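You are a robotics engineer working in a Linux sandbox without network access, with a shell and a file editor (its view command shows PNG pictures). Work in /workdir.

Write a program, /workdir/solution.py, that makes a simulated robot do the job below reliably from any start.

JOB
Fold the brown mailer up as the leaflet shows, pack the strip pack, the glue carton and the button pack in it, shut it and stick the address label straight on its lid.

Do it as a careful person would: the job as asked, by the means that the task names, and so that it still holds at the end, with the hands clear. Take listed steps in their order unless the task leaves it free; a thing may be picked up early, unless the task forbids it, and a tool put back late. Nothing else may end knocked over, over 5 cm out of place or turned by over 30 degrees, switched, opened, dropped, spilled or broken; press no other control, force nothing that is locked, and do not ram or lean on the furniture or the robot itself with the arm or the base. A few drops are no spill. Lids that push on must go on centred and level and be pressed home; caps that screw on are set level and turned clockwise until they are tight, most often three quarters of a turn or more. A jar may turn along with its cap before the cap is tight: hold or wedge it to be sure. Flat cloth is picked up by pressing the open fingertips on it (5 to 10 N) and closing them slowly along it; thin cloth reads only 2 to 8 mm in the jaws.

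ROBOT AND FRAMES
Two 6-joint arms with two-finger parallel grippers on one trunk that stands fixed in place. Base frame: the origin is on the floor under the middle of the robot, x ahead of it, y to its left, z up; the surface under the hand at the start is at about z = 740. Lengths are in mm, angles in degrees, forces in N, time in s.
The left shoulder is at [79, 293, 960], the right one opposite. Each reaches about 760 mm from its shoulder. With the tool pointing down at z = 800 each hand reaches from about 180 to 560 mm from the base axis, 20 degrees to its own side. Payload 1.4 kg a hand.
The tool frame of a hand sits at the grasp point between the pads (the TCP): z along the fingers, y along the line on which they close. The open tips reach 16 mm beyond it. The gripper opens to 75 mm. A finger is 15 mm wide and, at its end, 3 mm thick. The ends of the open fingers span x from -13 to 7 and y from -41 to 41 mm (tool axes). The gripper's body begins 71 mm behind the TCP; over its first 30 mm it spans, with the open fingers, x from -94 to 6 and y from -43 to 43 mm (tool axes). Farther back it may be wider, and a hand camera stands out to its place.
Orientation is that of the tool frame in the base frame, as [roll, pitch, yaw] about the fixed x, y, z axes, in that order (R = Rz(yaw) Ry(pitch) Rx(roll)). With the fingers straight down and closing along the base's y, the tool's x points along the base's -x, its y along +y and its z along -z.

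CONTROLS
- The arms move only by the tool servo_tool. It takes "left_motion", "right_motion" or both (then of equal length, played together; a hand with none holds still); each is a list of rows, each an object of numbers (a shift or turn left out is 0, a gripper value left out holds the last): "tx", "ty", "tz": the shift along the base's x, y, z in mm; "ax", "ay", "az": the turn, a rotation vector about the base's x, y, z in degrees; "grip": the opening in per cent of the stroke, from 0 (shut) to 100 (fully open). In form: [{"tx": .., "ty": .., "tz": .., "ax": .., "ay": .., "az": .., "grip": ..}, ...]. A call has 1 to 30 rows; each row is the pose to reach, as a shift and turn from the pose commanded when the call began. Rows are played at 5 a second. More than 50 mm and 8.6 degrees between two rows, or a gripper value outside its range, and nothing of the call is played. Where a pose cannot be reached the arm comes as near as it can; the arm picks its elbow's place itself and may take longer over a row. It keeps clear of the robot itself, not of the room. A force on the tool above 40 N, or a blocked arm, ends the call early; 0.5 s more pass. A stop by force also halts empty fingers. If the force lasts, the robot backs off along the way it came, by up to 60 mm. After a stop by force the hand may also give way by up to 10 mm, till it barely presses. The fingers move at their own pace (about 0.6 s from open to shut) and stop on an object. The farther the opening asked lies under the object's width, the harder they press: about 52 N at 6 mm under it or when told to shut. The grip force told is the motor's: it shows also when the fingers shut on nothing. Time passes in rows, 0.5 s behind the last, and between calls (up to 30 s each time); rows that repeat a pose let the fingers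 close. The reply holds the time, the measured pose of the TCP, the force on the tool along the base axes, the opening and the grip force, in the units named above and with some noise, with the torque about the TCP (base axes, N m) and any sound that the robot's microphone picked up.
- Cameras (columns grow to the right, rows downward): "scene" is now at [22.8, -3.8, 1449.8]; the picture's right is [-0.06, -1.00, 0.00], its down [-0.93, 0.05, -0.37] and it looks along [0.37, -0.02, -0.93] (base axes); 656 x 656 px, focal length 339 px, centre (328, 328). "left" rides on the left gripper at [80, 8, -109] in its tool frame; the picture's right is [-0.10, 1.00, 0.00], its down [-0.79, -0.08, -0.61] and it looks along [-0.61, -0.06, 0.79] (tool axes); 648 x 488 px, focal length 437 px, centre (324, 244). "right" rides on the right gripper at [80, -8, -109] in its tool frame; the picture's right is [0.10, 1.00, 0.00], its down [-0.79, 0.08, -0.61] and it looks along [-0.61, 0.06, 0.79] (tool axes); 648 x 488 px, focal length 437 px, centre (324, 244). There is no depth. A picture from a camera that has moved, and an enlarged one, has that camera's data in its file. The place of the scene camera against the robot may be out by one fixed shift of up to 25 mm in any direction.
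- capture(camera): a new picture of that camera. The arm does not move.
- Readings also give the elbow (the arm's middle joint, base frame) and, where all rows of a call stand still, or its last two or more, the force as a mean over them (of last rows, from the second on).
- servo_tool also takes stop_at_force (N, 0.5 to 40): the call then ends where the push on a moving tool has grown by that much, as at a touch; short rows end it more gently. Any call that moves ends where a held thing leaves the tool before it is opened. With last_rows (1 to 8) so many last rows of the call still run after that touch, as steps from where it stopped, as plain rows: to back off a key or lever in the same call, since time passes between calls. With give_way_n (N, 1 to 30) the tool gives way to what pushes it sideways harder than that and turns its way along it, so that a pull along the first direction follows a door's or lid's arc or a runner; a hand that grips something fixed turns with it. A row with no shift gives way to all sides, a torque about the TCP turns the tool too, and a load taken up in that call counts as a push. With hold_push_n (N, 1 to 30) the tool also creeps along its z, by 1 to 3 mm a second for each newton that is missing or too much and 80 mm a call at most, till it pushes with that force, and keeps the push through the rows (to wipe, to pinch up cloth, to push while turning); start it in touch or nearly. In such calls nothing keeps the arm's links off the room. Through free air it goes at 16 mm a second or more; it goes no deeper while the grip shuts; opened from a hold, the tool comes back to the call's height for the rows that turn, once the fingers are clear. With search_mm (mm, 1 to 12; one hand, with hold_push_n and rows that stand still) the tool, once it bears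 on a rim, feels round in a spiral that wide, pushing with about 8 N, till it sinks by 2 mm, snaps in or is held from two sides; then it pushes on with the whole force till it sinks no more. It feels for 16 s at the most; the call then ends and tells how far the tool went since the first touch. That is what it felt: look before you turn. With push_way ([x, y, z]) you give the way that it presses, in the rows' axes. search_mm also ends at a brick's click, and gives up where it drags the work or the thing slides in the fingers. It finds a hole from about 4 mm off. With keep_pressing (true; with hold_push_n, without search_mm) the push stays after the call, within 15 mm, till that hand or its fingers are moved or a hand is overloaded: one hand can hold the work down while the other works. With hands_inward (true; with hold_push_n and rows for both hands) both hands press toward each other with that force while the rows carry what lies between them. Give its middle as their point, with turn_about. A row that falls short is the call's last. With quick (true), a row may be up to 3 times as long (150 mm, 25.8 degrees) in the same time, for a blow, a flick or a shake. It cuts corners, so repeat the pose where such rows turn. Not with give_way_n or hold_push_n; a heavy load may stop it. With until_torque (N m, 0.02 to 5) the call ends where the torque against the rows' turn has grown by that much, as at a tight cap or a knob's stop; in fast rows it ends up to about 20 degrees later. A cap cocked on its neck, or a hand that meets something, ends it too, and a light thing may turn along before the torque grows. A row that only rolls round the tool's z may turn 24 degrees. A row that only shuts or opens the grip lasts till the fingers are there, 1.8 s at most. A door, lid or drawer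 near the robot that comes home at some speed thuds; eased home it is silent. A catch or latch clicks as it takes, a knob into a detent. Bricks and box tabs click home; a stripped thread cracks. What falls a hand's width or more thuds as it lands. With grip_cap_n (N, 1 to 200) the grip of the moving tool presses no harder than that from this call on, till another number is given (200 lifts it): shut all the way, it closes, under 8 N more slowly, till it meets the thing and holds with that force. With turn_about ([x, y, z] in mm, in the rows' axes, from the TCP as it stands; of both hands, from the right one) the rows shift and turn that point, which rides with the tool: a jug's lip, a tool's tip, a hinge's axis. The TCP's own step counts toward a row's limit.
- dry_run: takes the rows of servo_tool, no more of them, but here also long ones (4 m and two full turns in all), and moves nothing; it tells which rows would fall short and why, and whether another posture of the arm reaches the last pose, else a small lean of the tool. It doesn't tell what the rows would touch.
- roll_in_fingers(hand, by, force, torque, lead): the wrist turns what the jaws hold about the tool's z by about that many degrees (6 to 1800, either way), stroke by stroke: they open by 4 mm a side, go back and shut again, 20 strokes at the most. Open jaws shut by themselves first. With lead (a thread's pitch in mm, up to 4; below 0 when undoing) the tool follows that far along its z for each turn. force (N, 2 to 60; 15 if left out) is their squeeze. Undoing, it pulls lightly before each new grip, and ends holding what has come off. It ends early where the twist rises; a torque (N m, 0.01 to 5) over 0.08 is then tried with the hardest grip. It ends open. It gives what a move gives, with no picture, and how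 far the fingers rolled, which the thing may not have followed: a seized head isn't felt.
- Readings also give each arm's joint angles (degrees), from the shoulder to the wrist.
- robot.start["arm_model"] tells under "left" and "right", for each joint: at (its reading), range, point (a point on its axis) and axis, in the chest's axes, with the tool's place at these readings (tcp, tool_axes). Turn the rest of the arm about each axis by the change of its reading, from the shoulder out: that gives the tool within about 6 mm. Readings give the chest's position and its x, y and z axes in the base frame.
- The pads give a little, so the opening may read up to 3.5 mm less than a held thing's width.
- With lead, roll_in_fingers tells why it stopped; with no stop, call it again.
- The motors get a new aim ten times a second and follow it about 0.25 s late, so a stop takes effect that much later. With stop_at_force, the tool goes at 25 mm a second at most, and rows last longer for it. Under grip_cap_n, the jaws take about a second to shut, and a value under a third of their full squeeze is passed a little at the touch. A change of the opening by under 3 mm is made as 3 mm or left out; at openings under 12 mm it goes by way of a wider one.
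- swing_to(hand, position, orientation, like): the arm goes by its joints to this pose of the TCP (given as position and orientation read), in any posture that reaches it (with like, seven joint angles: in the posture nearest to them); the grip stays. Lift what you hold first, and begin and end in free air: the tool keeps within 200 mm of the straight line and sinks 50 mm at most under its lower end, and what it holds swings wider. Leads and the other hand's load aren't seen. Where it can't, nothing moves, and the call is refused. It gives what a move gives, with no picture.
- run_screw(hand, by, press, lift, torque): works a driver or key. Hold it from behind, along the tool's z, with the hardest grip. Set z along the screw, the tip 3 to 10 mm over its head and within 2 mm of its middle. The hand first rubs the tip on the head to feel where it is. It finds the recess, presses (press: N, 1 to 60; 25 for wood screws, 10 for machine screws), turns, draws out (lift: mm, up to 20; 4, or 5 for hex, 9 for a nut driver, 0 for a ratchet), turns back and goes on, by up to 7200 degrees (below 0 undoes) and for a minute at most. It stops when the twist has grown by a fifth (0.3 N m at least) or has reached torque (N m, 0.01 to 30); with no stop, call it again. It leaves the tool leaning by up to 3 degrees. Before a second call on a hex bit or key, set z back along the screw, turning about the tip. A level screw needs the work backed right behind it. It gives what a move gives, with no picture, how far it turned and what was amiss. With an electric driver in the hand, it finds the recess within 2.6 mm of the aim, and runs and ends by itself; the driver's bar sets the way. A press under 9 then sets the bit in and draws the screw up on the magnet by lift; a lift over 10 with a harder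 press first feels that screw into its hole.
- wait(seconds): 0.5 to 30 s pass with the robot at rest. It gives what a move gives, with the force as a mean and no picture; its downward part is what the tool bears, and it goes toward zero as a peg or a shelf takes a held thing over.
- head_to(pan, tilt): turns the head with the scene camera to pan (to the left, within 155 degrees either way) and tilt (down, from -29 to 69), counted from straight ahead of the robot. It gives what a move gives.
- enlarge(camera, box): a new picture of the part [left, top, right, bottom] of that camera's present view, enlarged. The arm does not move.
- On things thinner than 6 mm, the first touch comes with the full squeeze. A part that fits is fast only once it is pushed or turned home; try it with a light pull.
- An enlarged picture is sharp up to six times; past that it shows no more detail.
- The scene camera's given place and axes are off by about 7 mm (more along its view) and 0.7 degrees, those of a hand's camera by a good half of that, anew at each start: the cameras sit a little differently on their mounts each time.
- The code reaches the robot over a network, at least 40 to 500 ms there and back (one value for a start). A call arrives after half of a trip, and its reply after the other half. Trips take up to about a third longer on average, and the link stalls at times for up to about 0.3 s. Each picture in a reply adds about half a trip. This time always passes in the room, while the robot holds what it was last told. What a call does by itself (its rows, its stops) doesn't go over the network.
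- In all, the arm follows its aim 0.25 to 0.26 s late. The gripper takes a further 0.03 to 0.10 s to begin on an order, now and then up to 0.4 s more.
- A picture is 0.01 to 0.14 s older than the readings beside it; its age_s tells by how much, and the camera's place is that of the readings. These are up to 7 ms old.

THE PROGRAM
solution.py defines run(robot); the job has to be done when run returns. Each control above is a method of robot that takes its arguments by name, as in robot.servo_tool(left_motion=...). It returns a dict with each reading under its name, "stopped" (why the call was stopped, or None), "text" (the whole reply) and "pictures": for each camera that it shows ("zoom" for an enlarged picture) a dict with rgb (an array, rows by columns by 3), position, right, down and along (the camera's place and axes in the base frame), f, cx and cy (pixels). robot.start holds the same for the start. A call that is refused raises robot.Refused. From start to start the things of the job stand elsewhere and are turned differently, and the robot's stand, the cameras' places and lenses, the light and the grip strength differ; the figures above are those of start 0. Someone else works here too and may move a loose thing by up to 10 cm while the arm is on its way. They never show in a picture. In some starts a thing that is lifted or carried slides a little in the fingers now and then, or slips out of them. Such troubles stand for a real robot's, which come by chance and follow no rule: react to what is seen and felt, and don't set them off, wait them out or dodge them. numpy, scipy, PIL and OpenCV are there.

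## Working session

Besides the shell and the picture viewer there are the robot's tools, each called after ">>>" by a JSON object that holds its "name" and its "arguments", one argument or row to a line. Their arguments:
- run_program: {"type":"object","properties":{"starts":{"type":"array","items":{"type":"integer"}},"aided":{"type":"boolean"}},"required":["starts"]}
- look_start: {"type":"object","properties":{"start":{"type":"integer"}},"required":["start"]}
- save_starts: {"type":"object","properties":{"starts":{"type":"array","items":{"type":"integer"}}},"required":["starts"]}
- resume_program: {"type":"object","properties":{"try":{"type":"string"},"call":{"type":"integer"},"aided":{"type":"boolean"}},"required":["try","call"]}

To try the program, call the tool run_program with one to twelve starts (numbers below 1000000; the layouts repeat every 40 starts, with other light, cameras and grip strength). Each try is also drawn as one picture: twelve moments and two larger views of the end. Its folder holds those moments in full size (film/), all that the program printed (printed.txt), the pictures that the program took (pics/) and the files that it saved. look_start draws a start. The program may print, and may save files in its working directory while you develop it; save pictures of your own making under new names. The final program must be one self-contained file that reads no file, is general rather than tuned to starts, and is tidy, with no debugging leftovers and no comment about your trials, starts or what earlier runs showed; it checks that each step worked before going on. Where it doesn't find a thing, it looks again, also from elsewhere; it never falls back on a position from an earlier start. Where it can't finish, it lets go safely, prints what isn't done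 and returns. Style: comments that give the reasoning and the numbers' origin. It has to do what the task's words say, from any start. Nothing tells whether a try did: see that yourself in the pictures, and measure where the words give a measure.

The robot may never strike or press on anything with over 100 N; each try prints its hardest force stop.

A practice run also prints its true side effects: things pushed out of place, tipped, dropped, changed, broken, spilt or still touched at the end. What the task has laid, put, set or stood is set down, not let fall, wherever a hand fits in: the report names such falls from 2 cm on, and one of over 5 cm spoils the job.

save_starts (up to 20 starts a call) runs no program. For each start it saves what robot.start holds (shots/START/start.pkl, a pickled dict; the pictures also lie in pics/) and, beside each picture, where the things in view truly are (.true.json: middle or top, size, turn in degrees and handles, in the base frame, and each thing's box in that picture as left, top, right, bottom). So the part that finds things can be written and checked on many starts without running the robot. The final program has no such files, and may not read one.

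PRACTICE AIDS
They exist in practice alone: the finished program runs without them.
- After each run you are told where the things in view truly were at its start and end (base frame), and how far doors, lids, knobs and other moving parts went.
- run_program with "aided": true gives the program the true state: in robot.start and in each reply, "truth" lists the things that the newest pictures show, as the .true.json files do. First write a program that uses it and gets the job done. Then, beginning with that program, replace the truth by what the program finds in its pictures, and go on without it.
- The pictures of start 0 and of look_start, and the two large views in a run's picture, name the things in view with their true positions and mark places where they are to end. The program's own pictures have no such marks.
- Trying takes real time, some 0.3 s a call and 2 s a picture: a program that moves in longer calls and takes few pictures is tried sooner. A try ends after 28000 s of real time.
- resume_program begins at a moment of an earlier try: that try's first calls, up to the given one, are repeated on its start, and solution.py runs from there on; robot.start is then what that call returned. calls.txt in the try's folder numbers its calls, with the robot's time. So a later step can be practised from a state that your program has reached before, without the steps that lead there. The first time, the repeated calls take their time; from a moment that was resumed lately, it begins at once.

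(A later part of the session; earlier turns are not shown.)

```bash
cd /workdir && cat src/c_rig.py
```

```text
# ---------------------------------------------------------------- moving both arms

TO_ROBOT, OUTWARD = (-1, 0, 0), (0, 1, 0)


def lean(sideways, forward=0):
    """Direction of a left hand's fingers that lean inward and away from the robot."""
    return np.array([sin(forward) * cos(sideways), -sin(sideways), -cos(forward) * cos(sideways)])


def tool(point, fingers, camera, offset=(2, 0, TIP)):
    """Tool pose with its point `offset` at `point`, given where fingers and camera side face."""
    z = unit(fingers)
    y = unit(np.cross(z, camera))
    axes = np.c_[np.cross(y, z), y, z]
    return frame(point - axes @ offset, axes)


def mirrored(side, pose):
    """Poses are written for the left hand; this gives the same for either."""
    flip = np.diag([1, side, 1, 1])
    return flip @ pose @ flip


def raised(pose, height):
    return frame((0, 0, height)) @ pose


def backed(pose, distance):
    return pose @ frame((0, 0, -distance))


def between(ours, theirs):
    """The clearance between two arms' balls; the small ones at the fingertips are left out."""
    (a, ra), (b, rb) = ((centres[:, radii > 8], radii[radii > 8]) for centres, radii in (ours, theirs))
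    squares = np.sum(a * a, 2)[..., None] + np.sum(b * b, 2)[:, None] - 2 * a @ b.transpose(0, 2, 1)
    return ((np.sqrt(np.abs(squares)) - rb).min(2) - ra).min(1)


def from_plate(centres, radii):
    """The plate that carries the arms reaches to x = 160, at z = 875 to 895."""
    apart = np.hypot(np.maximum(centres[..., 0] - 160, 0), np.maximum(np.abs(centres[..., 2] - 885) - 10, 0))
    return (apart - radii)[:, :-5].min(1)


def from_mailer(centres, radii, angles):
    return np.min([(slab_distance(pose, PANELS[name][3], CARD, centres) - radii).min(1)
                   for name, pose in panel_frames(np.eye(4), angles).items()], 0)


class Rig:
    """The two arms, what is known to stand round them, and the ways to move them."""

    clicks = 0      # heard so far
    holder = None   # (side, force) of a hand that presses the mailer on the table

    def __init__(self, robot):
        self.robot, self.reading = robot, robot.start
        self.arms = {side: Arm(side, robot.start) for side in (LEFT, RIGHT)}
        self.box = None         # the mailer's pose
        self.angles = {}        # and the angles of its creases
        self.obstacles = {}     # name: (map of the distance from it, height of its top)
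        self.scene_error = np.eye(4)

    def pose(self, side):
        """Where the tool is meant to stand."""
        return self.arms[side].true(self.arms[side].aim)[0][0]

    def actual(self, side):
        arm = self.arms[side]
        return arm.true(arm.joints(self.reading))[0][0]

    def gap(self, side):
        return self.reading[self.arms[side].name + '_finger_gap']

    def expect(self, condition, trouble):
        if not condition:
            raise Failed(trouble)

    def play(self, sides, postures, gap=None, force=(0, 0, 0)):
        """Take one arm, or a pair, through these postures; gap and force may change by row."""
        if np.isscalar(sides):
            sides, postures = [sides], [postures]
        count = len(postures[0])
        forces = np.broadcast_to(force, (len(sides), count, 3))
        goals = [{side: (self.arms[side].order(q[k], push[k]), width)
                  for side, q, push in zip(sides, postures, forces)}
                 for k, width in enumerate(np.broadcast_to(gap, count))]
        if self.holder and self.holder[0] in sides:
            self.holder = None
        if self.holder:
            # The table's friction alone does not hold the card: the holder pushes back as well.
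            side, down = self.holder
            for goal, push in zip(goals, forces[0]):
                goal[side] = (self.arms[side].order(self.arms[side].aim, (*-0.7 * push[:2], -down)), None)
        while goals:
            goals = self.send(goals)

    def send(self, goals, **options):
        """One call of servo_tool toward these goals, {side: (pose, gap)}; returns those left."""
        rows, reached, last = [], [], {side: self.arms[side].command for side in goals[0]}
        for k, goal in enumerate(goals[:30]):
            # servo_tool allows 30 rows of 50 mm and 8.6 degrees.
            parts = max(rows_needed(last[side], goal[side][0], 49, 8.4) for side in goal)
            rows += [{side: (blend(last[side], pose, (n + 1) / parts), gap)
                      for side, (pose, gap) in goal.items()} for n in range(parts)]
            reached += [k] * (parts - 1) + [k + 1]
            last = {side: pose for side, (pose, _) in goal.items()}
        del rows[30:]
        self.reading = self.robot.servo_tool(**{
            self.arms[side].name + '_motion': [self.arms[side].row(*row[side]) for row in rows]
            for side in last}, **options)
        self.clicks += self.reading['text'].count('click')
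        for side, (pose, gap) in rows[-1].items():
            self.arms[side].command = pose
            self.arms[side].gap = self.arms[side].gap if gap is None else gap
        why = self.reading['stopped'] or ''
        # Card that slides between the jaws counts as a lost load. That ends the call and takes
        # the push off both hands, so both are sent on to where they were meant to be.
        slipped = re.search(r'row (\d+).*left the tool', why)
        if slipped:
            holding = {side: (arm.command, None) for side, arm in self.arms.items()}
            for arm in self.arms.values():
                arm.command = arm.nominal(arm.joints(self.reading))[0][0]
            done = min(reached[min(int(slipped[1]), len(rows)) - 1], len(goals) - 1)
            return [{**holding, **goal} for goal in goals[done:]]
        if why or 'short by' in self.reading['text']:
            for side in self.arms if why else last:
                self.arms[side].resync(self.reading)
            self.holder = None
            raise Failed('an arm was stopped on its way')
        return goals[reached[len(rows) - 1]:]

    def follow(self, side, poses, gap=None, force=(0, 0, 0)):
        postures, miss = self.arms[side].solve(poses)
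        if miss.max() > 2:
            raise Failed(f'the {self.arms[side].name} arm cannot reach its work')
        self.play(side, postures, gap, force)

    def line(self, side, goal, step=15, gap=None, force=(0, 0, 0)):
        """Straight to the goal, step mm a row."""
        start = self.pose(side)
        count = rows_needed(start, goal, step, 6)
        self.follow(side, [blend(start, goal, (k + 1) / count) for k in range(count)], gap, force)

    def stay(self, side, gap=None, force=(0, 0, 0), rows=2):
        self.play(side, [self.arms[side].aim] * rows, gap, force)

    def bear_down(self, side, force):
        self.stay(side, force=(0, 0, -force))
        self.holder = side, force

    def squeeze(self, side, force, rows=4):
        """Shut the jaws with no more than this force, which also caps all later grips."""
        arm = self.arms[side]
        goals = [{side: (arm.command, 0)}] * rows
        while goals:
            goals = self.send(goals, grip_cap_n=force)

    def keep_clear(self, name, cells, top):
        self.obstacles[name] = (CELL * distance_transform_edt(~cells), top)

    def room(self, side, postures, gap):
        """The clearance of an arm in these postures from each thing round it."""
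        balls, other = self.arms[side].balls(postures, gap), self.arms[-side]
        gaps = {'arm': between(balls, other.balls(other.aim, other.gap)), **self.surroundings(*balls),
                'table': (balls[0][..., 2] - balls[1]).min(1) - TABLE}
        if self.box is not None:
            gaps['mailer'] = from_mailer(carry(inv(self.box), balls[0]), balls[1], self.angles)
        return gaps

    def surroundings(self, centres, radii):
        gaps = {'plate': from_plate(centres, radii)}
        for name, (distances, top) in self.obstacles.items():
            gaps[name] = (np.hypot(on_map(distances, centres), np.maximum(centres[..., 2] - top, 0))
                          - radii).min(1)
        return gaps

    def parked(self, side):
        """Beside the mailer and high enough to pass over feeder, packs and side walls."""
        return mirrored(side, tool((330, 390, TABLE + 190), (sin(20), 0, -cos(20)), (-1, 0, 0)))

    def travel(self, side, goal, gap):
        """Through free air to the goal, by the route that keeps best clear of everything."""
        arm, best = self.arms[side], (-np.inf, None)
        start, width = self.pose(side), max(gap, arm.gap)
        ways = [(0, 0, 0), (0, 0, 50), (0, 0, 110), (-50, 0, 80), (0, side * 70, 60),
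                (-60, side * 110, 110)]
        poses = [frame(way) @ end for end in (start, goal) for way in ways]
        stops, miss = arm.solve(poses + [self.parked(side)])
        if miss[len(ways)] > 2:
            raise Failed(f'the {arm.name} arm cannot reach its work')
        stops[0] = arm.aim
        routes = [[0, k, *via, k + len(ways), len(ways)] for via in ([], [-1]) for k in range(len(ways))]
        for route in routes:
            path = [arm.aim]
            for q in stops[route[1:]]:
                path += list(np.linspace(path[-1], q, int(np.ceil(np.abs(q - path[-1]).max() / 5)) + 1)[1:])
            clear = np.min(list(self.room(side, path, width).values()), 0)
            # The arm cuts corners, so 30 mm are asked for, but less near the route's ends.
            tips = arm.true(path)[0][:, :3, 3]
            wanted = np.minimum(30, np.minimum(clear[0] + norm(tips - tips[0], axis=1) / 4,
                                               clear[-1] + norm(tips - tips[-1], axis=1) / 4))
            score = (clear - wanted).min() - len(path) / 10
            if score > best[0]:
                best = (score, path, clear)
            if (clear - wanted).min() > -1:
                break
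        if best[2].min() < min(0, best[2][0], best[2][-1]) - 1:
            raise Failed(f'the {arm.name} arm has no free way')
        self.play(side, best[1], gap)

    def park(self, *sides):
        for side in sides:
            self.travel(side, self.parked(side), self.arms[side].gap)
```

```bash
cd /workdir && cat src/e_fold.py
```

```text
# ---------------------------------------------------------------- folding

def pad(point, fingers, camera, gap, push):
    """Tool pose with the end of that finger at `point` whose inner face looks along `push`."""
    across = tool((0, 0, 0), fingers, camera)[:3, 1]
    return tool(point, fingers, camera, (2, -np.sign(across @ push) * gap / 2, TIP))


def ramp(x, *knots):
    """Piecewise linear in x through the (x, y) knots."""
    return np.interp(x, *zip(*knots))


class Folder(Eyes):

    def on_box(self, side, pose):
        return self.box @ mirrored(side, pose)

    def stroke(self, side, poses, gap=None, force=(0, 0, 0)):
        """Follow poses and forces that are written for the left hand in the mailer's frame."""
        force = np.array(force) * [1, side, 1] @ self.box[:3, :3].T
        self.follow(side, [self.on_box(side, pose) for pose in poses], gap, force)

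    def push(self, side, poses, ways, load, most, gap=None, extra=(0, 0, 0), rows=4):
        """A stroke against a crease. The arm is so soft that a newton holds it back by up to 8 mm,
        so the load along `ways` is learnt from the lag every few rows and made up for."""
        arm, ways = self.arms[side], np.array(ways, float)
        extra, gaps = np.broadcast_to(extra, ways.shape), np.broadcast_to(gap, len(ways))
        for part in np.array_split(np.arange(len(poses)), np.ceil(len(poses) / rows)):
            self.stroke(side, [poses[k] for k in part], gaps[part], load * ways[part] + extra[part])
            way = self.box[:3, :3] @ (ways[part[-1]] * [1, side, 1])
            lag = (carry(self.pose(side), (0, 0, TIP)) - carry(self.actual(side), (0, 0, TIP))) @ way
            load = np.clip(load + 0.8 * lag / arm.give(way), 0, most); tell(self,'load %.1f'%load,side)
        return load

    def slide(self, side, goal, step=5, gap=None, force=(0, 0, 0)):
        force = np.array(force) * [1, side, 1] @ self.box[:3, :3].T
        self.line(side, self.on_box(side, goal), step, gap, force)

    def reach(self, side, goal, gap):
        self.travel(side, self.on_box(side, goal), gap)

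    def hold(self, side, u, v, fingers, camera=TO_ROBOT, force=20, gap=0, above=25):
        """Press the card on the table with the fingertips."""
        spot = tool((u, v, CARD), fingers, camera)
        self.reach(side, raised(spot, above), gap)
        self.slide(side, spot, 8)
        self.bear_down(side, force)
        self.angles['tilt'] = 0

    def hold_floor(self, side):
        self.hold(side, -25, 40, lean(15, 16), TO_ROBOT, 18, above=70); tell(self,'hold',side)

    def let_go(self, side, height=70):
        self.stay(side, rows=1)
        self.line(side, raised(self.pose(side), height), 14)

    def crease_back(self, s, tilt):
        """No finger gets under the flat lid. So the back wall is held down and the blank's front
        edge is rubbed up with a pad: the crease keeps some 15 degrees, and the lid stands off."""
        radius, gap = FLOOR_U + 139, 60

        def at(a, out=0, up=0):
            point = (FLOOR_U - radius * cos(a) - out, 55, radius * sin(a) + up)
            return pad(point, lean(0.5 * a, tilt - 0.6 * a), OUTWARD, gap, (1, 0, 0))

        self.hold(-s, 108, 35, lean(30, 10), (-0.3, 1, 0), 21); tell(self,'hold',-s)
        self.reach(s, at(0, 10, 25), gap)
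        self.slide(s, at(0, 8), 6)
        self.stay(s, force=(0, 0, -4))
        # The push is aimed at the holder, lest the blank turn.
        self.stroke(s, [at(0, 0, -1)] * 3, force=[(push, -0.3 * push, -4) for push in (3, 6, 9)]); tell(self,'push',s)
        arc = span(0, 48, 1.5)[1:]
        for arc in np.array_split(arc,3): self.stroke(s, [at(a) for a in arc], force=[
            9 * np.array([cos(a), -0.3, -sin(a)]) + min(a / 8, 1.5) * np.array([sin(a), 0, cos(a)]) for a in arc]); tell(self,'up',s)
        arc = span(48, 20, 3)
        self.stroke(s, [at(a) for a in arc], force=[(3 * cos(a), 0, -3 * sin(a)) for a in arc])
        self.slide(s, at(20, 15), 8); tell(self,'off')
        self.slide(s, raised(at(20, 15), 30), 10)
        self.let_go(-s)
        self.angles.update(back=15, tilt=15)

    def fork(self, back, twist, front=0, drop=0, gap=60):
        """The open hand with one finger under the wing; it rolls with the lid."""
        slope = ramp(back + front, (13, 25), (50, 15), (90, 5), (120, 0), (140, -15))
        t = ramp(back + front, (20, twist[0]), (90, twist[1]))
        fingers = (sin(t) * cos(slope), -cos(t) * cos(slope), -sin(slope))
        return (crease('front', -front) @ crease('back', back) @ crease('lid', self.angles.get('lid', 0))
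                @ pad((205, 112, -drop), fingers, TO_ROBOT, gap, (0, 0, 1)))

    def fork_way(self, twist):
        """Poses beside the wing, level with the gap under it, and in that gap."""
        back = self.angles['back']
        under = self.fork(back, twist, drop=min(138 * sin(back) - 4, 25))
        beside = frame(-70 * under[:3, 2] * (1, 1, 0)) @ under
        return raised(beside, 40), beside, under

    def fork_in(self, s, twist):
        above, beside, under = self.fork_way(twist)
        self.reach(s, above, 60)
        self.slide(s, beside, 10)
        self.slide(s, under, 8); tell(self,'under',s)

    def crease_front(self, s, twist, held):
        """The same for the front wall: it is held down while the blank is lifted by a wing."""
        back = self.angles['back']
        self.hold(-s, -98, held, lean(10, 3), (-0.3, 1, 0), 22, above=75); tell(self,'hold',-s)
        self.fork_in(s, twist)
        arc = span(0, 72, 3)
        # The back crease gives by some 12 degrees under the load.
        self.stroke(s, [self.fork(back + min(a, 12), twist, a) for a in arc], force=[(-sin(a), 0, cos(a)) for a in arc]); tell(self,'tip',s)
        self.stroke(s, [self.fork(back + max(a - 48, 0) / 2, twist, a, max(0, 38 - a)) for a in span(72, 24, 4)]); tell(self,'down',s)
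        # The lid sinks on to the finger as the holder leaves.
        self.slide(s, backed(self.fork(back, twist, 24, 14), 70), 12); tell(self,'out',s)
        self.let_go(-s, 110); tell(self,'free',s)
        self.angles.update(front=32, tilt=back)

    def raise_lid(self, s, twist, held=0, forward=4):
        """Card springs back by four tenths, so the back wall is laid right over. One hand lifts it
        while the floor is held down, then pinches the wing so that the other hand can come behind
        the lid and press it on."""
        def behind(a, out=0, drop=0):
            point = carry(crease('back', a), (160, 85 + out, -drop))
            return tool(point, lean(ramp(a, (100, 55), (150, 25)), forward), TO_ROBOT, (7, 0, TIP))

        self.hold(-s, -35, held, lean(10, 12), (-0.3, 1, 0), 22, above=75); tell(self,'hold',-s)
        self.fork_in(s, twist)
        arc = span(self.angles['back'], 98, 4)
        self.stroke(s, [self.fork(a, twist) for a in arc], force=[(-1.5 * sin(a), 0, 1.5 * cos(a)) for a in arc]); tell(self,'up',s)
        gaps = [48, 36, 24, 12, 0, 0]
        self.stroke(s, [self.fork(98, twist, gap=max(gap, CARD)) for gap in gaps], gaps); tell(self,'pinched %.1f'%self.gap(s),s)
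        self.angles['back'] = 98
        self.let_go(-s)
        self.expect(self.gap(s) > 1, 'the wing is not between the fingers')
        self.reach(-s, behind(140, 110, 30), 0)
        self.stroke(s, [self.fork(a, twist, gap=CARD) for a in span(98, 140, 3)], force=(0, 0, -3)); tell(self,'up',s)
        self.angles['back'] = 135
        self.slide(-s, behind(140, 0, 30), 12)
        self.slide(-s, behind(140), 6, force=(0, 0, -3)); tell(self,'taken',-s)
        self.stay(s, gap=30, rows=3)
        self.slide(s, backed(self.fork(140, twist, drop=13, gap=30), 75), 12); tell(self,'out',s)
        self.stroke(-s, [behind(a) for a in span(140, 176, 4)], force=(0, 0, -3))
        self.stay(-s, force=(0, 0, -8), rows=10); tell(self,'flat',-s)
        self.stroke(-s, [behind(a) for a in span(172, 78, 5)])
        self.angles['back'] = 85
        self.slide(-s, behind(78, 85), 15); tell(self,'out')

    def fold_front(self, s, held, v):
        """The wall's edge rides on a pad until the wall is steeper than the finger; from there
        the fingertip pushes on its face."""
        def at(a, out=0):
            forward = ramp(a, (50, 8), (110, 20))
            down = max(a, 90 - forward)
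            edge = carry(crease('front', a), (-139, v, 0))
            point = edge + min(17, edge[2] - 3) * np.array([cos(down), 0, -sin(down)]) - (out, 0, 0)
            return pad(point, lean(ramp(a, (30, 10), (110, 38)), forward), OUTWARD, gap(a), (1, 0, 0))

        def gap(a):
            return ramp(a, (30, 55), (60, 30))

        def way(a):
            """The force for one newton across the wall; friction cannot lift steeply."""
            aim = max(a + 5, 62)
            return np.array([sin(aim), -0.3 * sin(aim), cos(aim)]) / cos(aim - a)

        first = self.angles['front']
        self.hold(-s, *held, lean(26, 10), (0.1, 1, 0), 19, above=75); tell(self,'hold',-s)
        self.reach(s, raised(at(first, 14), 30), gap(first))
        self.slide(s, at(first, 14), 6)
        self.stroke(s, [at(first)] * 2, force=[1.5 * way(first), 3 * way(first)]); tell(self,'push',s)
        arc = np.r_[span(first, 156, 4), [156] * 4]
        self.push(s, [at(a) for a in arc], [way(a) for a in arc], 3.5, 9, [gap(a) for a in arc])
        self.stroke(s, [at(a) for a in span(150, 72, 6)]); tell(self,'back',s)
        self.angles['front'] = 82
        self.line(s, raised(self.pose(s), 45))
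        self.let_go(-s); tell(self,'free')

    def fold_ear(self, s, wall):
        name, end = (wall + ' ear', LEFT), 1 if wall == 'back' else -1
        self.hold_floor(-s)
        standing = crease(wall, self.angles[wall])

        def way(e):
            return (standing @ crease(name, e))[:3, 2]

        def behind(e, out=0):
            point = carry(standing @ crease(name, e), (end * (FLOOR_U + 28), 150, -5 - out))
            if wall == 'back':
                fingers = lean(ramp(e, (0, 45), (90, 30), (150, 12)), ramp(e, (20, 10), (90, 24), (150, 38)))
                camera = (-1, -ramp(e, (0, 0.2), (70, 1.2), (140, 3)), 0)
            else:
                fingers = lean(ramp(e, (0, 5), (90, 18)), 12)
                camera = (-1, -ramp(e, (0, 2.6), (90, 2), (150, 1.2)), 0)
            return tool(point, fingers, camera)

        first = self.angles.get((name[0], s), 0) - 4
        self.reach(s, backed(behind(first, 22 if wall == 'back' else 14), 60), 0); tell(self,'before',s)
        self.slide(s, behind(first, 22 if wall == 'back' else 14), 10); tell(self,'behind %d'%first,s)
        self.slide(s, behind(first), 10)
        arc = np.r_[span(first, 162, 8), [162] * 3]
        self.push(s, [behind(e) for e in arc], [way(e) for e in arc], 0.8, 3.5)
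        self.stroke(s, [behind(e) for e in span(150, 66, 10)]); tell(self,'back',s)
        self.angles[name[0], s] = 85
        self.slide(s, backed(behind(66, 5), 70), 14); tell(self,'out',s)
        self.let_go(-s)

    def straighten_back(self, s):
        """Folding the ears has drawn the back wall outward: push it upright, where they stop it."""
        def behind(a, out=0):
            return tool(carry(crease('back', a), (FLOOR_U + 100, 115, -5 - out)), lean(68, 14), TO_ROBOT)

        first = self.angles['back'] - 5
        self.hold_floor(-s)
        self.reach(s, backed(behind(first, 15), 60), 0); tell(self,'before',s)
        self.slide(s, behind(first, 15), 10)
        arc = np.r_[span(first, 100, 6), [100] * 2]
        self.push(s, [behind(a) for a in arc], [crease('back', a)[:3, 2] for a in arc], 1, 3)
        self.slide(s, behind(75, 8), 8); tell(self,'back',s)
        self.slide(s, backed(behind(75, 12), 70), 14); tell(self,'out',s)
        self.angles['back'] = 86
        self.let_go(-s)

    def front_grip(self, angle, v, sideways):
        return crease('front', angle) @ tool((-FLOOR_U - 45, v, CARD / 2), (cos(sideways), -sin(sideways), 0), OUTWARD)

    def take_front(self, s, how):
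        """Pinch the front wall and set it upright."""
        grip = self.front_grip(self.angles['front'], *how)
        self.reach(s, raised(backed(grip, 20), 35), 40)
        self.slide(s, grip, 12)
        self.squeeze(s, 200); tell(self,'gripped %.1f'%self.gap(s),s)
        self.expect(1 < self.gap(s) < 4.5, 'the front wall is not between the fingers')
        self.slide(s, self.front_grip(89, *how), force=(0, 0, -3))
        self.angles['front'] = 88

    def raise_side(self, s, how, u, forward):
        """The other hand tips the box back, so that a finger gets under the side's three panels.
        They are raised until the walls stop them. A push across their end then breaks the first
        crease of the narrow top, which must give before the second or the tabs miss their slots."""
        gap, (side, top) = 40, (('outer', LEFT), ('top', LEFT))

        def at(a, out=0):
            outer, steep = min(a, 90), min(a + 30, 85)
            edge = carry(crease(side, outer) @ crease(top, a - outer), (u, 258 + out, 0))
            point = edge - 30 * np.array([0, cos(max(a, steep)), sin(max(a, steep))])
            return pad(point, lean(90 - steep, ramp(a, (12, forward), (70, 22))), TO_ROBOT, gap, (0, -1, 0))

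        grip, under = self.front_grip(89, *how), raised(at(12), -6)
        self.stroke(-s, [crease('back', -a) @ grip for a in (4, 8, 12, 15, 18)]); tell(self,'tipped',-s)
        self.angles['tilt'] = 18
        self.reach(s, frame((0, 42, 35)) @ under, gap)
        self.slide(s, frame((0, 42, 0)) @ under, 10)
        self.slide(s, under, 8); tell(self,'under',s)
        self.stroke(-s, [crease('back', -a) @ grip for a in (14, 10, 6, 3, 0)], force=(0, 0, -3))
        self.bear_down(-s, 16); tell(self,'down',-s)
        self.angles['tilt'] = 0
        for arc, load, most in ((span(12, 92, 5), 1.2, 3), (np.r_[span(97, 162, 6), 162], 3.2, 6)):
            self.push(s, [at(a) for a in arc], [(0, -sin(a), cos(a)) for a in arc], load, most)
        eased = crease(side, -48) @ at(124)
        self.stroke(s, [blend(at(162), eased, share) for share in np.linspace(0, 1, 10)]); tell(self,'eased',s)
        self.slide(s, backed(eased, 50), 14); tell(self,'off',s)
        self.angles.update({('outer', s): 46, ('top', s): 36})

    def roll(self, s):
        def at(v, z, gap, forward, sideways=0):
            point = (ramp(forward, (22, -5), (44, 22)), v, z)
            return pad(point, lean(sideways, forward), TO_ROBOT, gap, (0, 1, 0))

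        # v and z of the inner fingertip, gap, forward and sideways lean, force along v and z
        way = np.array([(195, 88, 30, 22, 20, 0, 0), (160, 92, 55, 22, 20, -1, 0),
                        (122, 100, 75, 22, 15, -2, -1), (90, 103, 75, 22, 5, -1.5, -2),
                        (62, 90, 75, 22, 0, -1.5, -3), (48, 66, 75, 22, 0, -1.5, -3),
                        (50, 42, 72, 22, 0, -1, -3), (63, 25, 52, 22, 0, -1, -3),
                        (80, 14, 30, 22, 0, 0, -2), (101, 11, 9, 22, 0, 0, -2)])
        self.reach(s, raised(at(*way[0, :5]), 50), 30)
        self.slide(s, at(*way[0, :5]), 10); tell(self,'beside',s)
        rows = np.vstack([np.linspace(a, b, 5)[1:] for a, b in zip(way, way[1:])])
        for part in np.array_split(rows, 3):
            self.stroke(s, [at(*row[:5]) for row in part], np.where(part[:, 2] < 15, 0, part[:, 2]),
                        np.c_[0 * part[:, 0], part[:, 5:]]); tell(self,'v%d'%part[-1,0],s)
        heard = self.clicks
        self.squeeze(s, 200); tell(self,'gap %.1f'%self.gap(s),s)
        self.squeeze(s, 7)
        for force in (8, 14, 20):
            self.stay(s, force=(0, 0, -force), rows=3); tell(self,'f%d'%force,s)
        self.stay(s, rows=1)
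        self.stay(s, gap=30, rows=2); tell(self,'open',s)
        self.slide(s, backed(at(90, 11, 30, 22), 100), 14); tell(self,'out',s)
        self.angles.update({('outer', s): 90, ('top', s): 81, ('inner', s): 99})

    def fold_side(self, s, how, u, forward):
        self.take_front(-s, how)
        if self.angles.get(('outer', s), 0) < 30:
            self.raise_side(s, how, u, forward)
            self.look(('outer', s), ('top', s), ('inner', s))
        else:
            self.bear_down(-s, 16)
        self.roll(s)
        self.leave_wall(-s)

    def rolled(self, s):
        return self.angles.get(('inner', s), 0) > 85 and self.angles.get(('outer', s), 0) > 80

    def take_wall(self, s, forward=22, u=-5):
        grip = tool((u, 105, 45), lean(0, forward), TO_ROBOT)
        self.reach(s, raised(backed(grip, 20), 35), 34)
        self.slide(s, grip, 12)
        self.squeeze(s, 200); tell(self,'gripped %.1f'%self.gap(s),s)
        self.expect(6 < self.gap(s) < 12, 'the side wall is not between the fingers')

    def leave_wall(self, s):
        self.stay(s, rows=1)
        self.stay(s, gap=34, rows=2)
        self.line(s, raised(backed(self.pose(s), 20), 35), 14)

    def lid_frame(self, angle=None):
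        return crease('back', self.angles['back']) @ crease('lid', self.angles.get('lid', 0) if angle is None else angle)

    def fold_tuck(self, s, slant=55, camera=-1, first=15):
        def pinch(angle):
            grip = tool((300, 50, CARD / 2), (-sin(slant), -cos(slant), 0), (camera, 0, 0))
            return self.lid_frame() @ crease('tuck', angle) @ grip

        # The wrist cannot point straight down so high up: the hand comes already tilted.
        start = frame(pinch(0)[:3, 3], pinch(first)[:3, :3])
        self.reach(s, backed(start, 60), 50)
        self.slide(s, start, 12)
        self.stroke(s, [blend(start, pinch(first), k / 5) for k in range(1, 6)], [40, 28, 16, 0, 0])
        self.squeeze(s, 200, 2); tell(self,'pinched %.1f'%self.gap(s),s)
        for part in np.array_split(span(first, 84, 5)[1:], 2):
            self.stroke(s, [pinch(t) for t in part], force=(2.5, 0, 0)); tell(self,'t%d'%part[-1],s)
        self.stroke(s, [pinch(t) for t in span(78, 42, 7)]); tell(self,'eased',s)
        self.angles['tuck'] = 42
        self.stay(s, gap=36, rows=2)
        self.slide(s, backed(pinch(42), 60), 14); tell(self,'off',s)

    def fold_wing(self, s, slant=18, camera=-1):
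        lid = self.lid_frame()
        self.take_wall(-s, 35, -30)
        self.bear_down(-s, 18)

        def at(v, ahead, gap):
            return lid @ pad((203, v, CARD + ahead), (-sin(slant), -cos(slant), 0), (camera, 0, 0), gap, (0, 0, -1))

        def swung(e):
            return at(97.6 + 50 * cos(e) + 3 * sin(e), 50 * sin(e) - ramp(e, (0, 8), (90, 0)), gap(e))

        def gap(e):
            return ramp(e, (20, 10), (85, 75), (120, 70), (135, 48))

        self.reach(s, backed(at(148, -22, 10), 55), 10)
        self.slide(s, at(148, -22, 10), 12); tell(self,'behind',s)
        arc = span(0, 135, 7)
        ways = [lid[:3, :3] @ (0, -sin(e), cos(e)) for e in arc]
        self.push(s, [swung(e) for e in arc], ways, 1.5, 5, [gap(e) for e in arc])
        gaps = [40, 31, 22, 14, 6]
        self.stroke(s, [at(v, g - 6, g) for v, g in zip((64, 62, 61, 60, 60), gaps)], gaps[:-1] + [0], (0, -1.5, 0))
        self.squeeze(s, 200); tell(self,'gap %.1f'%self.gap(s),s)
        self.stay(s, rows=10)
        self.stroke(s, [at(v, n, g) for v, n, g in ((62, 20, 34), (68, 42, 60), (82, 54, 72), (105, 54, 72))], [34, 60, 72, 72]); tell(self,'opened',s)
        self.angles['wing', s] = 95
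        self.slide(s, backed(at(110, 54, 72), 40), 14); tell(self,'off',s)
        self.leave_wall(-s)

    def shut(self, s, v=25):
        def front_tip(lid, tuck, forward, gap):
            point = carry(self.lid_frame(lid) @ crease('tuck', tuck), (269.1 + 43, v, 0))
            return pad(point, lean(12, forward), OUTWARD, gap, (1, 0, 0))

        def rear_tip(lid, forward, gap):
            return pad(carry(self.lid_frame(lid), (269.1 - 26, v, 0)), lean(12, forward), OUTWARD, gap, (-1, 0, 0))

        lid, tuck = self.angles.get('lid', 0), self.angles['tuck']
        # Lid's and flap's angles, the hand's lean, the gap, the push along u and z.
        way = np.array([(lid, tuck, 20, 68, 0, -1), (9, 65, 16, 68, 0.4, -2.8), (13, 88, 10, 64, 1.6, -4.5),
                        (17, 114, 5, 54, 1.6, -4.5), (22, 114, 5, 39, 1.2, -4), (42, 114, 25, 39, 0.8, -2.5),
                        (65, 114, 46, 39, 0.8, -2)])
        self.reach(s, raised(front_tip(*way[0, :4]), 35), way[0, 3])
        self.slide(s, front_tip(*way[0, :4]), 8)
        for a, b in zip(way, way[1:]):
            rows = np.linspace(a, b, 7)[1:]
            self.stroke(s, [front_tip(*row[:4]) for row in rows], rows[:, 3], np.insert(rows[:, 4:], 1, 0, 1)); tell(self,'lid %d %d'%tuple(b[:2]),s)
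        rows = np.linspace((66, 46, 39), (70, 12, 66), 8)[1:]
        self.stroke(s, [rear_tip(*row) for row in rows], rows[:, 2], (0.5, 0, -3)); tell(self,'opened',s)
        self.stroke(s, [rear_tip(a, 12, 66) for a in span(73, 90, 3)], force=(0, 0, -4)); tell(self,'down',s)
        for f in (6,10): self.stay(s, force=(0, 0, -f), rows=4); tell(self,'pressed',s)
        self.stay(s, rows=1)
        self.line(s, raised(self.pose(s), 50), 10); tell(self,'off',s)
        self.angles.update(lid=91, tuck=88)
```

```bash
cd /workdir && cat src/d_see.py
```

```text
# ---------------------------------------------------------------- pictures

def along_edges(outline, step):
    """Points along a convex outline and the outward normals there."""
    points, normals = [], []
    for a, b, normal in zip(outline, np.roll(outline, -1, 0), outward(outline)):
        count = int(norm(b - a) / step)
        points += [a + (b - a) * (k + 0.5) / count for k in range(count)]
        normals += [normal] * count
    return np.array(points), np.array(normals)


def cut_edges(name):
    """Points and normals along those edges of a panel that are no creases."""
    points, normals = along_edges(PANELS[name][3], 4)
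    beyond = at_height(points + 2 * normals, 0)
    cut = np.all([slab_distance(np.eye(4), other, 0, beyond) > 0 for *_, other in PANELS.values()], 0)
    u, v = np.abs(points.T)
    cut &= (v > 13) | (name != 'front')                 # the thumb notch
    cut &= (v < 257) | (np.abs(u - 35.5) > 15)          # the tabs
    return at_height(points[cut], CARD), at_height(normals[cut], 0)


EDGES = {name: cut_edges(name) for name in PANELS}
RIM, RIM_NORMALS = (np.vstack(part) for part in zip(*EDGES.values()))


class Picture:
    """What a camera saw, where that camera was, and which pixels the arms leave clear."""

    def __init__(self, shot):
        self.rgb = cv2.GaussianBlur(shot['rgb'].astype('f'), (0, 0), 0.7)
        self.brown = self.rgb @ np.float32([1.15, 0, -1])
        self.clear = np.ones_like(self.brown)
        self.focal, self.centre = shot['f'], np.array([shot['cx'], shot['cy']])
        axes = np.array([shot['right'], shot['down'], shot['along']]).T
        self.given = self.pose = frame(shot['position'], turn(turn_vector(axes)))

    def project(self, points, pose=None):
        local = carry(inv(self.pose if pose is None else pose), points)
        return local[..., :2] / np.maximum(local[..., 2:], 1) * self.focal + self.centre

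    def hide(self, centres, radii):
        depths = carry(inv(self.pose), centres)[:, 2]
        for pixel, depth, radius in zip(self.project(centres), depths, radii):
            if depth > 1.5 * radius:
                # A ball looks larger toward the rim of a wide picture.
                slant = np.hypot(1, norm(pixel - self.centre) / self.focal)
                cv2.circle(self.clear, pixel.astype(int).tolist(),
                           int(min(slant, 2) * radius * self.focal / depth), 0, -1)

    @staticmethod
    def read(image, pixels):
        """The image between its pixels; 0 outside it."""
        places = np.clip(np.atleast_3d(pixels.T).T - 0.5, -9, 9999).astype('f')
        values = cv2.remap(image, places, None, cv2.INTER_LINEAR)
        return values.reshape(*pixels.shape[:-1], *image.shape[2:])

    def from_above(self, image, z):
        """The image as a map over GRID, right for what lies at this height."""
        return self.read(image, self.project(at_height(GRID, z)))

    def behind(self, points):
        """The places on the table that these points hide."""
        rays = points - self.pose[:3, 3]
        return points + rays * (TABLE - points[..., 2:]) / rays[..., 2:]

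    def steps(self, image, points, normals, reach):
        """Where the image falls most steeply across each edge point, within reach pixels:
        those pixels, the directions across the edge, and the steepness."""
        pixels = self.project(points)
        across = self.project(points + np.cross(normals, (0, 0, 1))) - pixels
        across = across[:, ::-1] * [1, -1] / (norm(across, axis=1)[:, None] + 1e-9)
        across *= np.sign(np.sum(across * (self.project(points + normals) - pixels), 1))[:, None]
        offsets = np.arange(-reach - 1, reach + 1.1, 0.5)
        lines = pixels[:, None] + offsets[:, None] * across[:, None]
        values, clear = self.read(image, lines), self.read(self.clear, lines) > 0.99
        fall = (values[:, :-2] - values[:, 2:]) * (clear[:, :-2] & clear[:, 2:])
        before, here, after = fall[:, :-2], fall[:, 1:-1], fall[:, 2:]
        # Of two clear steps the nearer one is taken.
        worth = np.minimum(here, 0.6 * np.percentile(here.max(1), 90)) * (1 - 0.3 * np.abs(offsets[2:-2]) / reach)
        pick = np.arange(len(points)), np.argmax(worth * (here >= np.maximum(before, after)), 1)
        fine = (after - before)[pick] / np.maximum(2 * (2 * here - before - after)[pick], 1e-3)
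        return (pixels + (offsets[2:-2][pick[1]] + np.clip(fine, -1, 1) / 2)[:, None] * across, across,
                here[pick] * clear[:, len(offsets) // 2])


def match(score, outlines, yaws, near=None, reach=np.inf, ring=16):
    """The pose on the table at which the outlines cover most of a map's score and have least of
    it round them, and the mean score by which they do."""
    half = int((max(norm(outline, axis=1).max() for outline in outlines) + ring) / CELL) + 2
    allowed = near is None or norm(GRID - near[:2, 3], axis=2) < reach
    best = (-np.inf, None)
    for yaw in yaws:
        stamp = np.zeros((2 * half + 1,) * 2, 'f')
        for outline in outlines:
            corners = outline @ turn((0, 0, yaw))[:2, :2].T / CELL + half
            cv2.fillConvexPoly(stamp, np.round(8 * corners[:, ::-1]).astype('i4'), 1, shift=3)
        stamp = 2 * stamp - cv2.dilate(stamp, np.ones((2 * int(ring / CELL) + 1,) * 2))
        fit = cv2.filter2D(score.astype('f'), -1, stamp, borderType=cv2.BORDER_CONSTANT)
        fit = np.where(allowed, fit / np.abs(stamp).sum(), -1)
        if fit.max() > best[0]:
            best = (fit.max(), flat(*GRID[np.unravel_index(fit.argmax(), fit.shape)], yaw))
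    return best[::-1]


def find_blank(picture, near=None):
    """The flat blank's pose to some millimetres, as this picture has it."""
    brown, clear = (picture.from_above(image, TABLE + CARD) for image in (picture.brown, picture.clear))
    card = np.percentile(picture.brown, 98)
    score = np.clip(4 * brown / card - 2, -1, 1) * clear
    outlines = [outline for *_, outline in PANELS.values()]
    if near is None:
        near = match(score, outlines, range(0, 360, 6))[0]
    return match(score, outlines, yaw_of(near) + np.arange(-10, 11, 2), near, 80)[0]


def align(picture, box):
    """Move the picture's camera until the flat blank's edges lie where it shows them. Returns the
    weights of that pose's six errors, or None if the edges do not fit."""
    start = picture.pose = box @ inv(find_blank(picture, box)) @ picture.pose
    points, normals, change = carry(box, RIM), RIM_NORMALS @ box[:3, :3].T, np.zeros(6)
    for reach in (30, 20, 12, 6, 4, 3):
        pixels, across, steep = picture.steps(picture.brown, points, normals, reach)
        seen = steep > 0.25 * np.percentile(steep, 95)
        if seen.sum() < 60:
            return None

        def misses(change):
            off = picture.project(points[seen], nudged(start, change)) - pixels[seen]
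            return np.r_[np.sum(off * across[seen], 1), change * np.repeat([0.01, 0.03], 3) * reach]

        fit = least_squares(misses, change, loss='cauchy', f_scale=reach / 5)
        change, picture.pose = fit.x, nudged(start, fit.x)
    if np.sum(np.abs(fit.fun) < 1) < 0.7 * picture.read(picture.clear, picture.project(points)).sum():
        return None
    # However sharp the picture, the arm's model holds only to 0.5 mm and 0.1 degrees.
    spread = inv(fit.jac.T @ fit.jac) + np.diag(np.repeat([0.3, 0.01], 3))
    return np.linalg.cholesky(inv(spread)).T


def footprint(pose, outline):
    return slab_distance(pose, outline, 0, at_height(GRID, pose[2, 3])) < CELL / 2


# ---------------------------------------------------------------- looking round, calibration

BOARD, BOARD_TOP = rectangle(150, 230), TABLE + 9
LABEL, FEEDER, FEEDER_TOP = rectangle(100, 62), rectangle(120, 118), TABLE + 75
# Expected sizes of an arm's errors: joint offsets, sag, the foot's and the camera's shift and turn.
ERROR_SIZES = np.array([[3] * 6, [0.5] * 6, [12, 12, 12, 1, 1, 1], [3, 3, 3, 0.5, 0.5, 0.5]])


class Eyes(Rig):

    def picture(self, side=None, around=None):
        """A hand camera's picture, or the scene camera's, enlarged round the given points."""
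        if side:
            arm = self.arms[side]
            picture = Picture(self.robot.capture(camera=arm.name)['pictures'][arm.name])
            picture.pose = arm.camera(arm.joints(self.reading), picture.given)
        elif around is None:
            picture = self.overview = Picture(self.robot.capture(camera='scene')['pictures']['scene'])
            picture.pose = picture.given @ self.scene_error
        else:
            pixels, size = self.overview.project(around), self.overview.brown.shape[::-1]
            low, high = np.clip([pixels.min(0), pixels.max(0)], 0, size).astype(int).tolist()
            picture = Picture(self.robot.enlarge(camera='scene', box=low + high)['pictures']['zoom'])
            picture.pose = picture.given @ self.scene_error
        plate = [(x, y, 895) for x, y in ((165, 420), (165, -420), (60, -420), (60, 420))]
        if not side:
            cv2.fillConvexPoly(picture.clear, picture.project(plate).astype('i4'), 0)
        for s, arm in self.arms.items():
            (centres,), radii = arm.balls(arm.joints(self.reading), self.reading[arm.name + '_finger_gap'])
            near = (radii < 15) | (s != side)
            picture.hide(centres[near], radii[near] * 1.15 + 3)
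        return picture

    def step_aside(self, *sides):
        """Out of the scene camera's view of board and feeder."""
        for side in sides:
            self.travel(side, mirrored(side, tool((250, 580, TABLE + 200), (0, 0, -1), (-1, 0, 0))), 60)

    def survey(self):
        """Find the flat blank, and map what the hands and the mailer must keep clear of."""
        self.step_aside(LEFT, RIGHT)
        for tilt in (62, 54, 68):
            self.robot.head_to(pan=0, tilt=tilt)
            self.box = find_blank(self.picture())
            picture = self.picture(around=carry(self.box, RIM * 1.12))
            self.box = find_blank(picture, self.box)
            weights = align(picture, self.box)
            if weights is not None and self.map_obstacles() > 0.65:
                return inv(self.box) @ picture.pose, weights, picture.given
        raise Failed('the mailer, the board or the label was not found')

    def map_obstacles(self):
        picture = self.overview
        clear = picture.from_above(picture.clear, TABLE) > 0.99
        colour = picture.from_above(picture.rgb, TABLE)
        mailer = np.any([footprint(self.box, outline) for *_, outline in PANELS.values()], 0)
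        # The card serves as the measure of brightness and colour cast.
        self.card = np.median(colour[mailer & clear], 0)
        beside = clear & (distance_transform_edt(~mailer) > 2)
        # What stands upright is drawn out away from the camera, so the leaflet and the wall are
        # the pale patches that reach the map's far end, and their near rim is their foot.
        patches = label_patches(beside & (colour[..., 2] > 0.9 * self.card[2]))[0]
        self.keep_clear('leaflet', binary_fill_holes(np.isin(patches, patches[-1]) & (patches > 0)), TABLE + 400)
        beside &= self.obstacles['leaflet'][0] > 8
        light = np.clip(6 * (picture.rgb / self.card).mean(2) - 2.7, -1, 1)
        self.board, board_fit = match(np.where(beside, picture.from_above(light, BOARD_TOP), -1),
                                      [BOARD], range(0, 180, 4))
        self.keep_clear('board', footprint(self.board, BOARD), BOARD_TOP + 17)
        white = cv2.morphologyEx((picture.rgb / self.card)[..., 2], cv2.MORPH_CLOSE, np.ones((5, 5)))
        white = picture.from_above(np.clip(3 * white - 3, -1, 1), FEEDER_TOP)
        beside = on_map(beside & (self.obstacles['board'][0] > 20), picture.behind(at_height(GRID, FEEDER_TOP)))
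        self.label, label_fit = match(np.where(beside, white, -1), [LABEL], range(-90, 90, 4))
        # The label hangs over the feeder's near edge.
        self.keep_clear('feeder', footprint(self.label @ frame((33, 0, 0)), FEEDER)
                        | footprint(self.label, LABEL), FEEDER_TOP)
        return min(board_fit, label_fit)

    def viewpoints(self, side, count):
        """Postures, as unlike each other as can be, from which the hand's camera sees the blank."""
        arm, dice = self.arms[side], np.random.default_rng(0)
        picture = Picture(self.robot.start['pictures'][arm.name])
        mount = inv(arm.nominal(arm.joints(self.robot.start))[0][0]) @ picture.given
        rim, poses = carry(self.box, RIM), []
        while len(poses) < 600:
            sideways, forward, bearing, distance = dice.uniform((-10, -5, 0, 260), (55, 45, 360, 360))
            pose = mirrored(side, tool((0, 0, 0), lean(sideways, forward), (cos(bearing), sin(bearing), 0)))
            camera = pose @ mount
            # The fingers fill the lower half of the picture.
            pose = frame(rim[dice.integers(len(rim))] - carry(camera, (0, -distance / 4, distance))) @ pose
            inside = np.abs(picture.project(rim, pose @ mount) / picture.centre - (1, 0.5)) < (0.85, 0.4)
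            if camera[2, 2] < -0.75 and inside.all(1).sum() > 120:
                poses.append(pose)
        postures, miss = arm.solve(poses)
        good = (miss < 1) & (np.min(list(self.room(side, postures, 75).values()), 0) > 50)
        postures = postures[good & np.all((postures > arm.limits[0] + 8) & (postures < arm.limits[1] - 8), 1)]
        chosen = [np.argmin(norm(postures - postures.mean(0), axis=1))]
        while len(chosen) < count:
            apart = norm((postures[:, None] - postures[chosen]) / postures.std(0), axis=2)
            chosen.append(np.argmax(apart.min(1)))
        return postures[chosen]

    def calibrate(self, scene):
        """The hands stand up to 30 mm and 6 degrees from where they are read. Each camera's pose
        over the flat blank is measured in many postures, and the arms' errors are fitted to it."""
        box, views = self.box, {LEFT: [], RIGHT: []}
        for side, arm in self.arms.items():
            postures = list(self.viewpoints(side, 10))
            while postures:
                q = postures.pop(np.argmin(norm(postures - arm.aim, axis=1)))
                self.travel(side, arm.true(q)[0][0], 75)
                self.stay(side, rows=1)
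                picture = self.picture(side)
                weights = align(picture, box)
                if weights is not None:
                    views[side].append((inv(box) @ picture.pose, weights, picture.given, arm.joints(self.reading)))
            if len(views[side]) < 6:
                raise Failed(f'the {arm.name} camera did not find the flat mailer')
            self.step_aside(side)
        return self.fit_errors(box, scene, views)

    def fit_errors(self, box, scene, views):
        def off(place, camera, view):
            error = inv(place @ view[0]) @ camera
            return view[1] @ np.r_[error[:3, 3], turn_vector(error[:3, :3])]

        def misses(x):
            place = box @ flat(*x[:3], 0)
            wrong = inv(scene[2]) @ place @ scene[0]
            parts = [wrong[:3, 3] / 16, turn_vector(wrong[:3, :3]) / 0.7, x[3:]]
            for (side, arm), error in zip(self.arms.items(), x[3:].reshape(2, 4, 6) * ERROR_SIZES):
                *_, given, q = zip(*views[side])
                cameras = arm.camera(np.array(q), np.array(given), error)
                parts += [off(place, camera, view) for camera, view in zip(cameras, views[side])]
            return np.concatenate(parts)

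        fit = least_squares(misses, np.zeros(51), loss='soft_l1', f_scale=2, ftol=1e-3)
        fit = least_squares(misses, fit.x, loss='cauchy', f_scale=3, ftol=1e-4)
        for arm, error in zip(self.arms.values(), fit.x[3:].reshape(2, 4, 6) * ERROR_SIZES):
            arm.error = error
        self.box = box @ flat(*fit.x[:3], 0)
        self.scene_error = inv(scene[2]) @ self.box @ scene[0]
        return fit.fun[54:]
```

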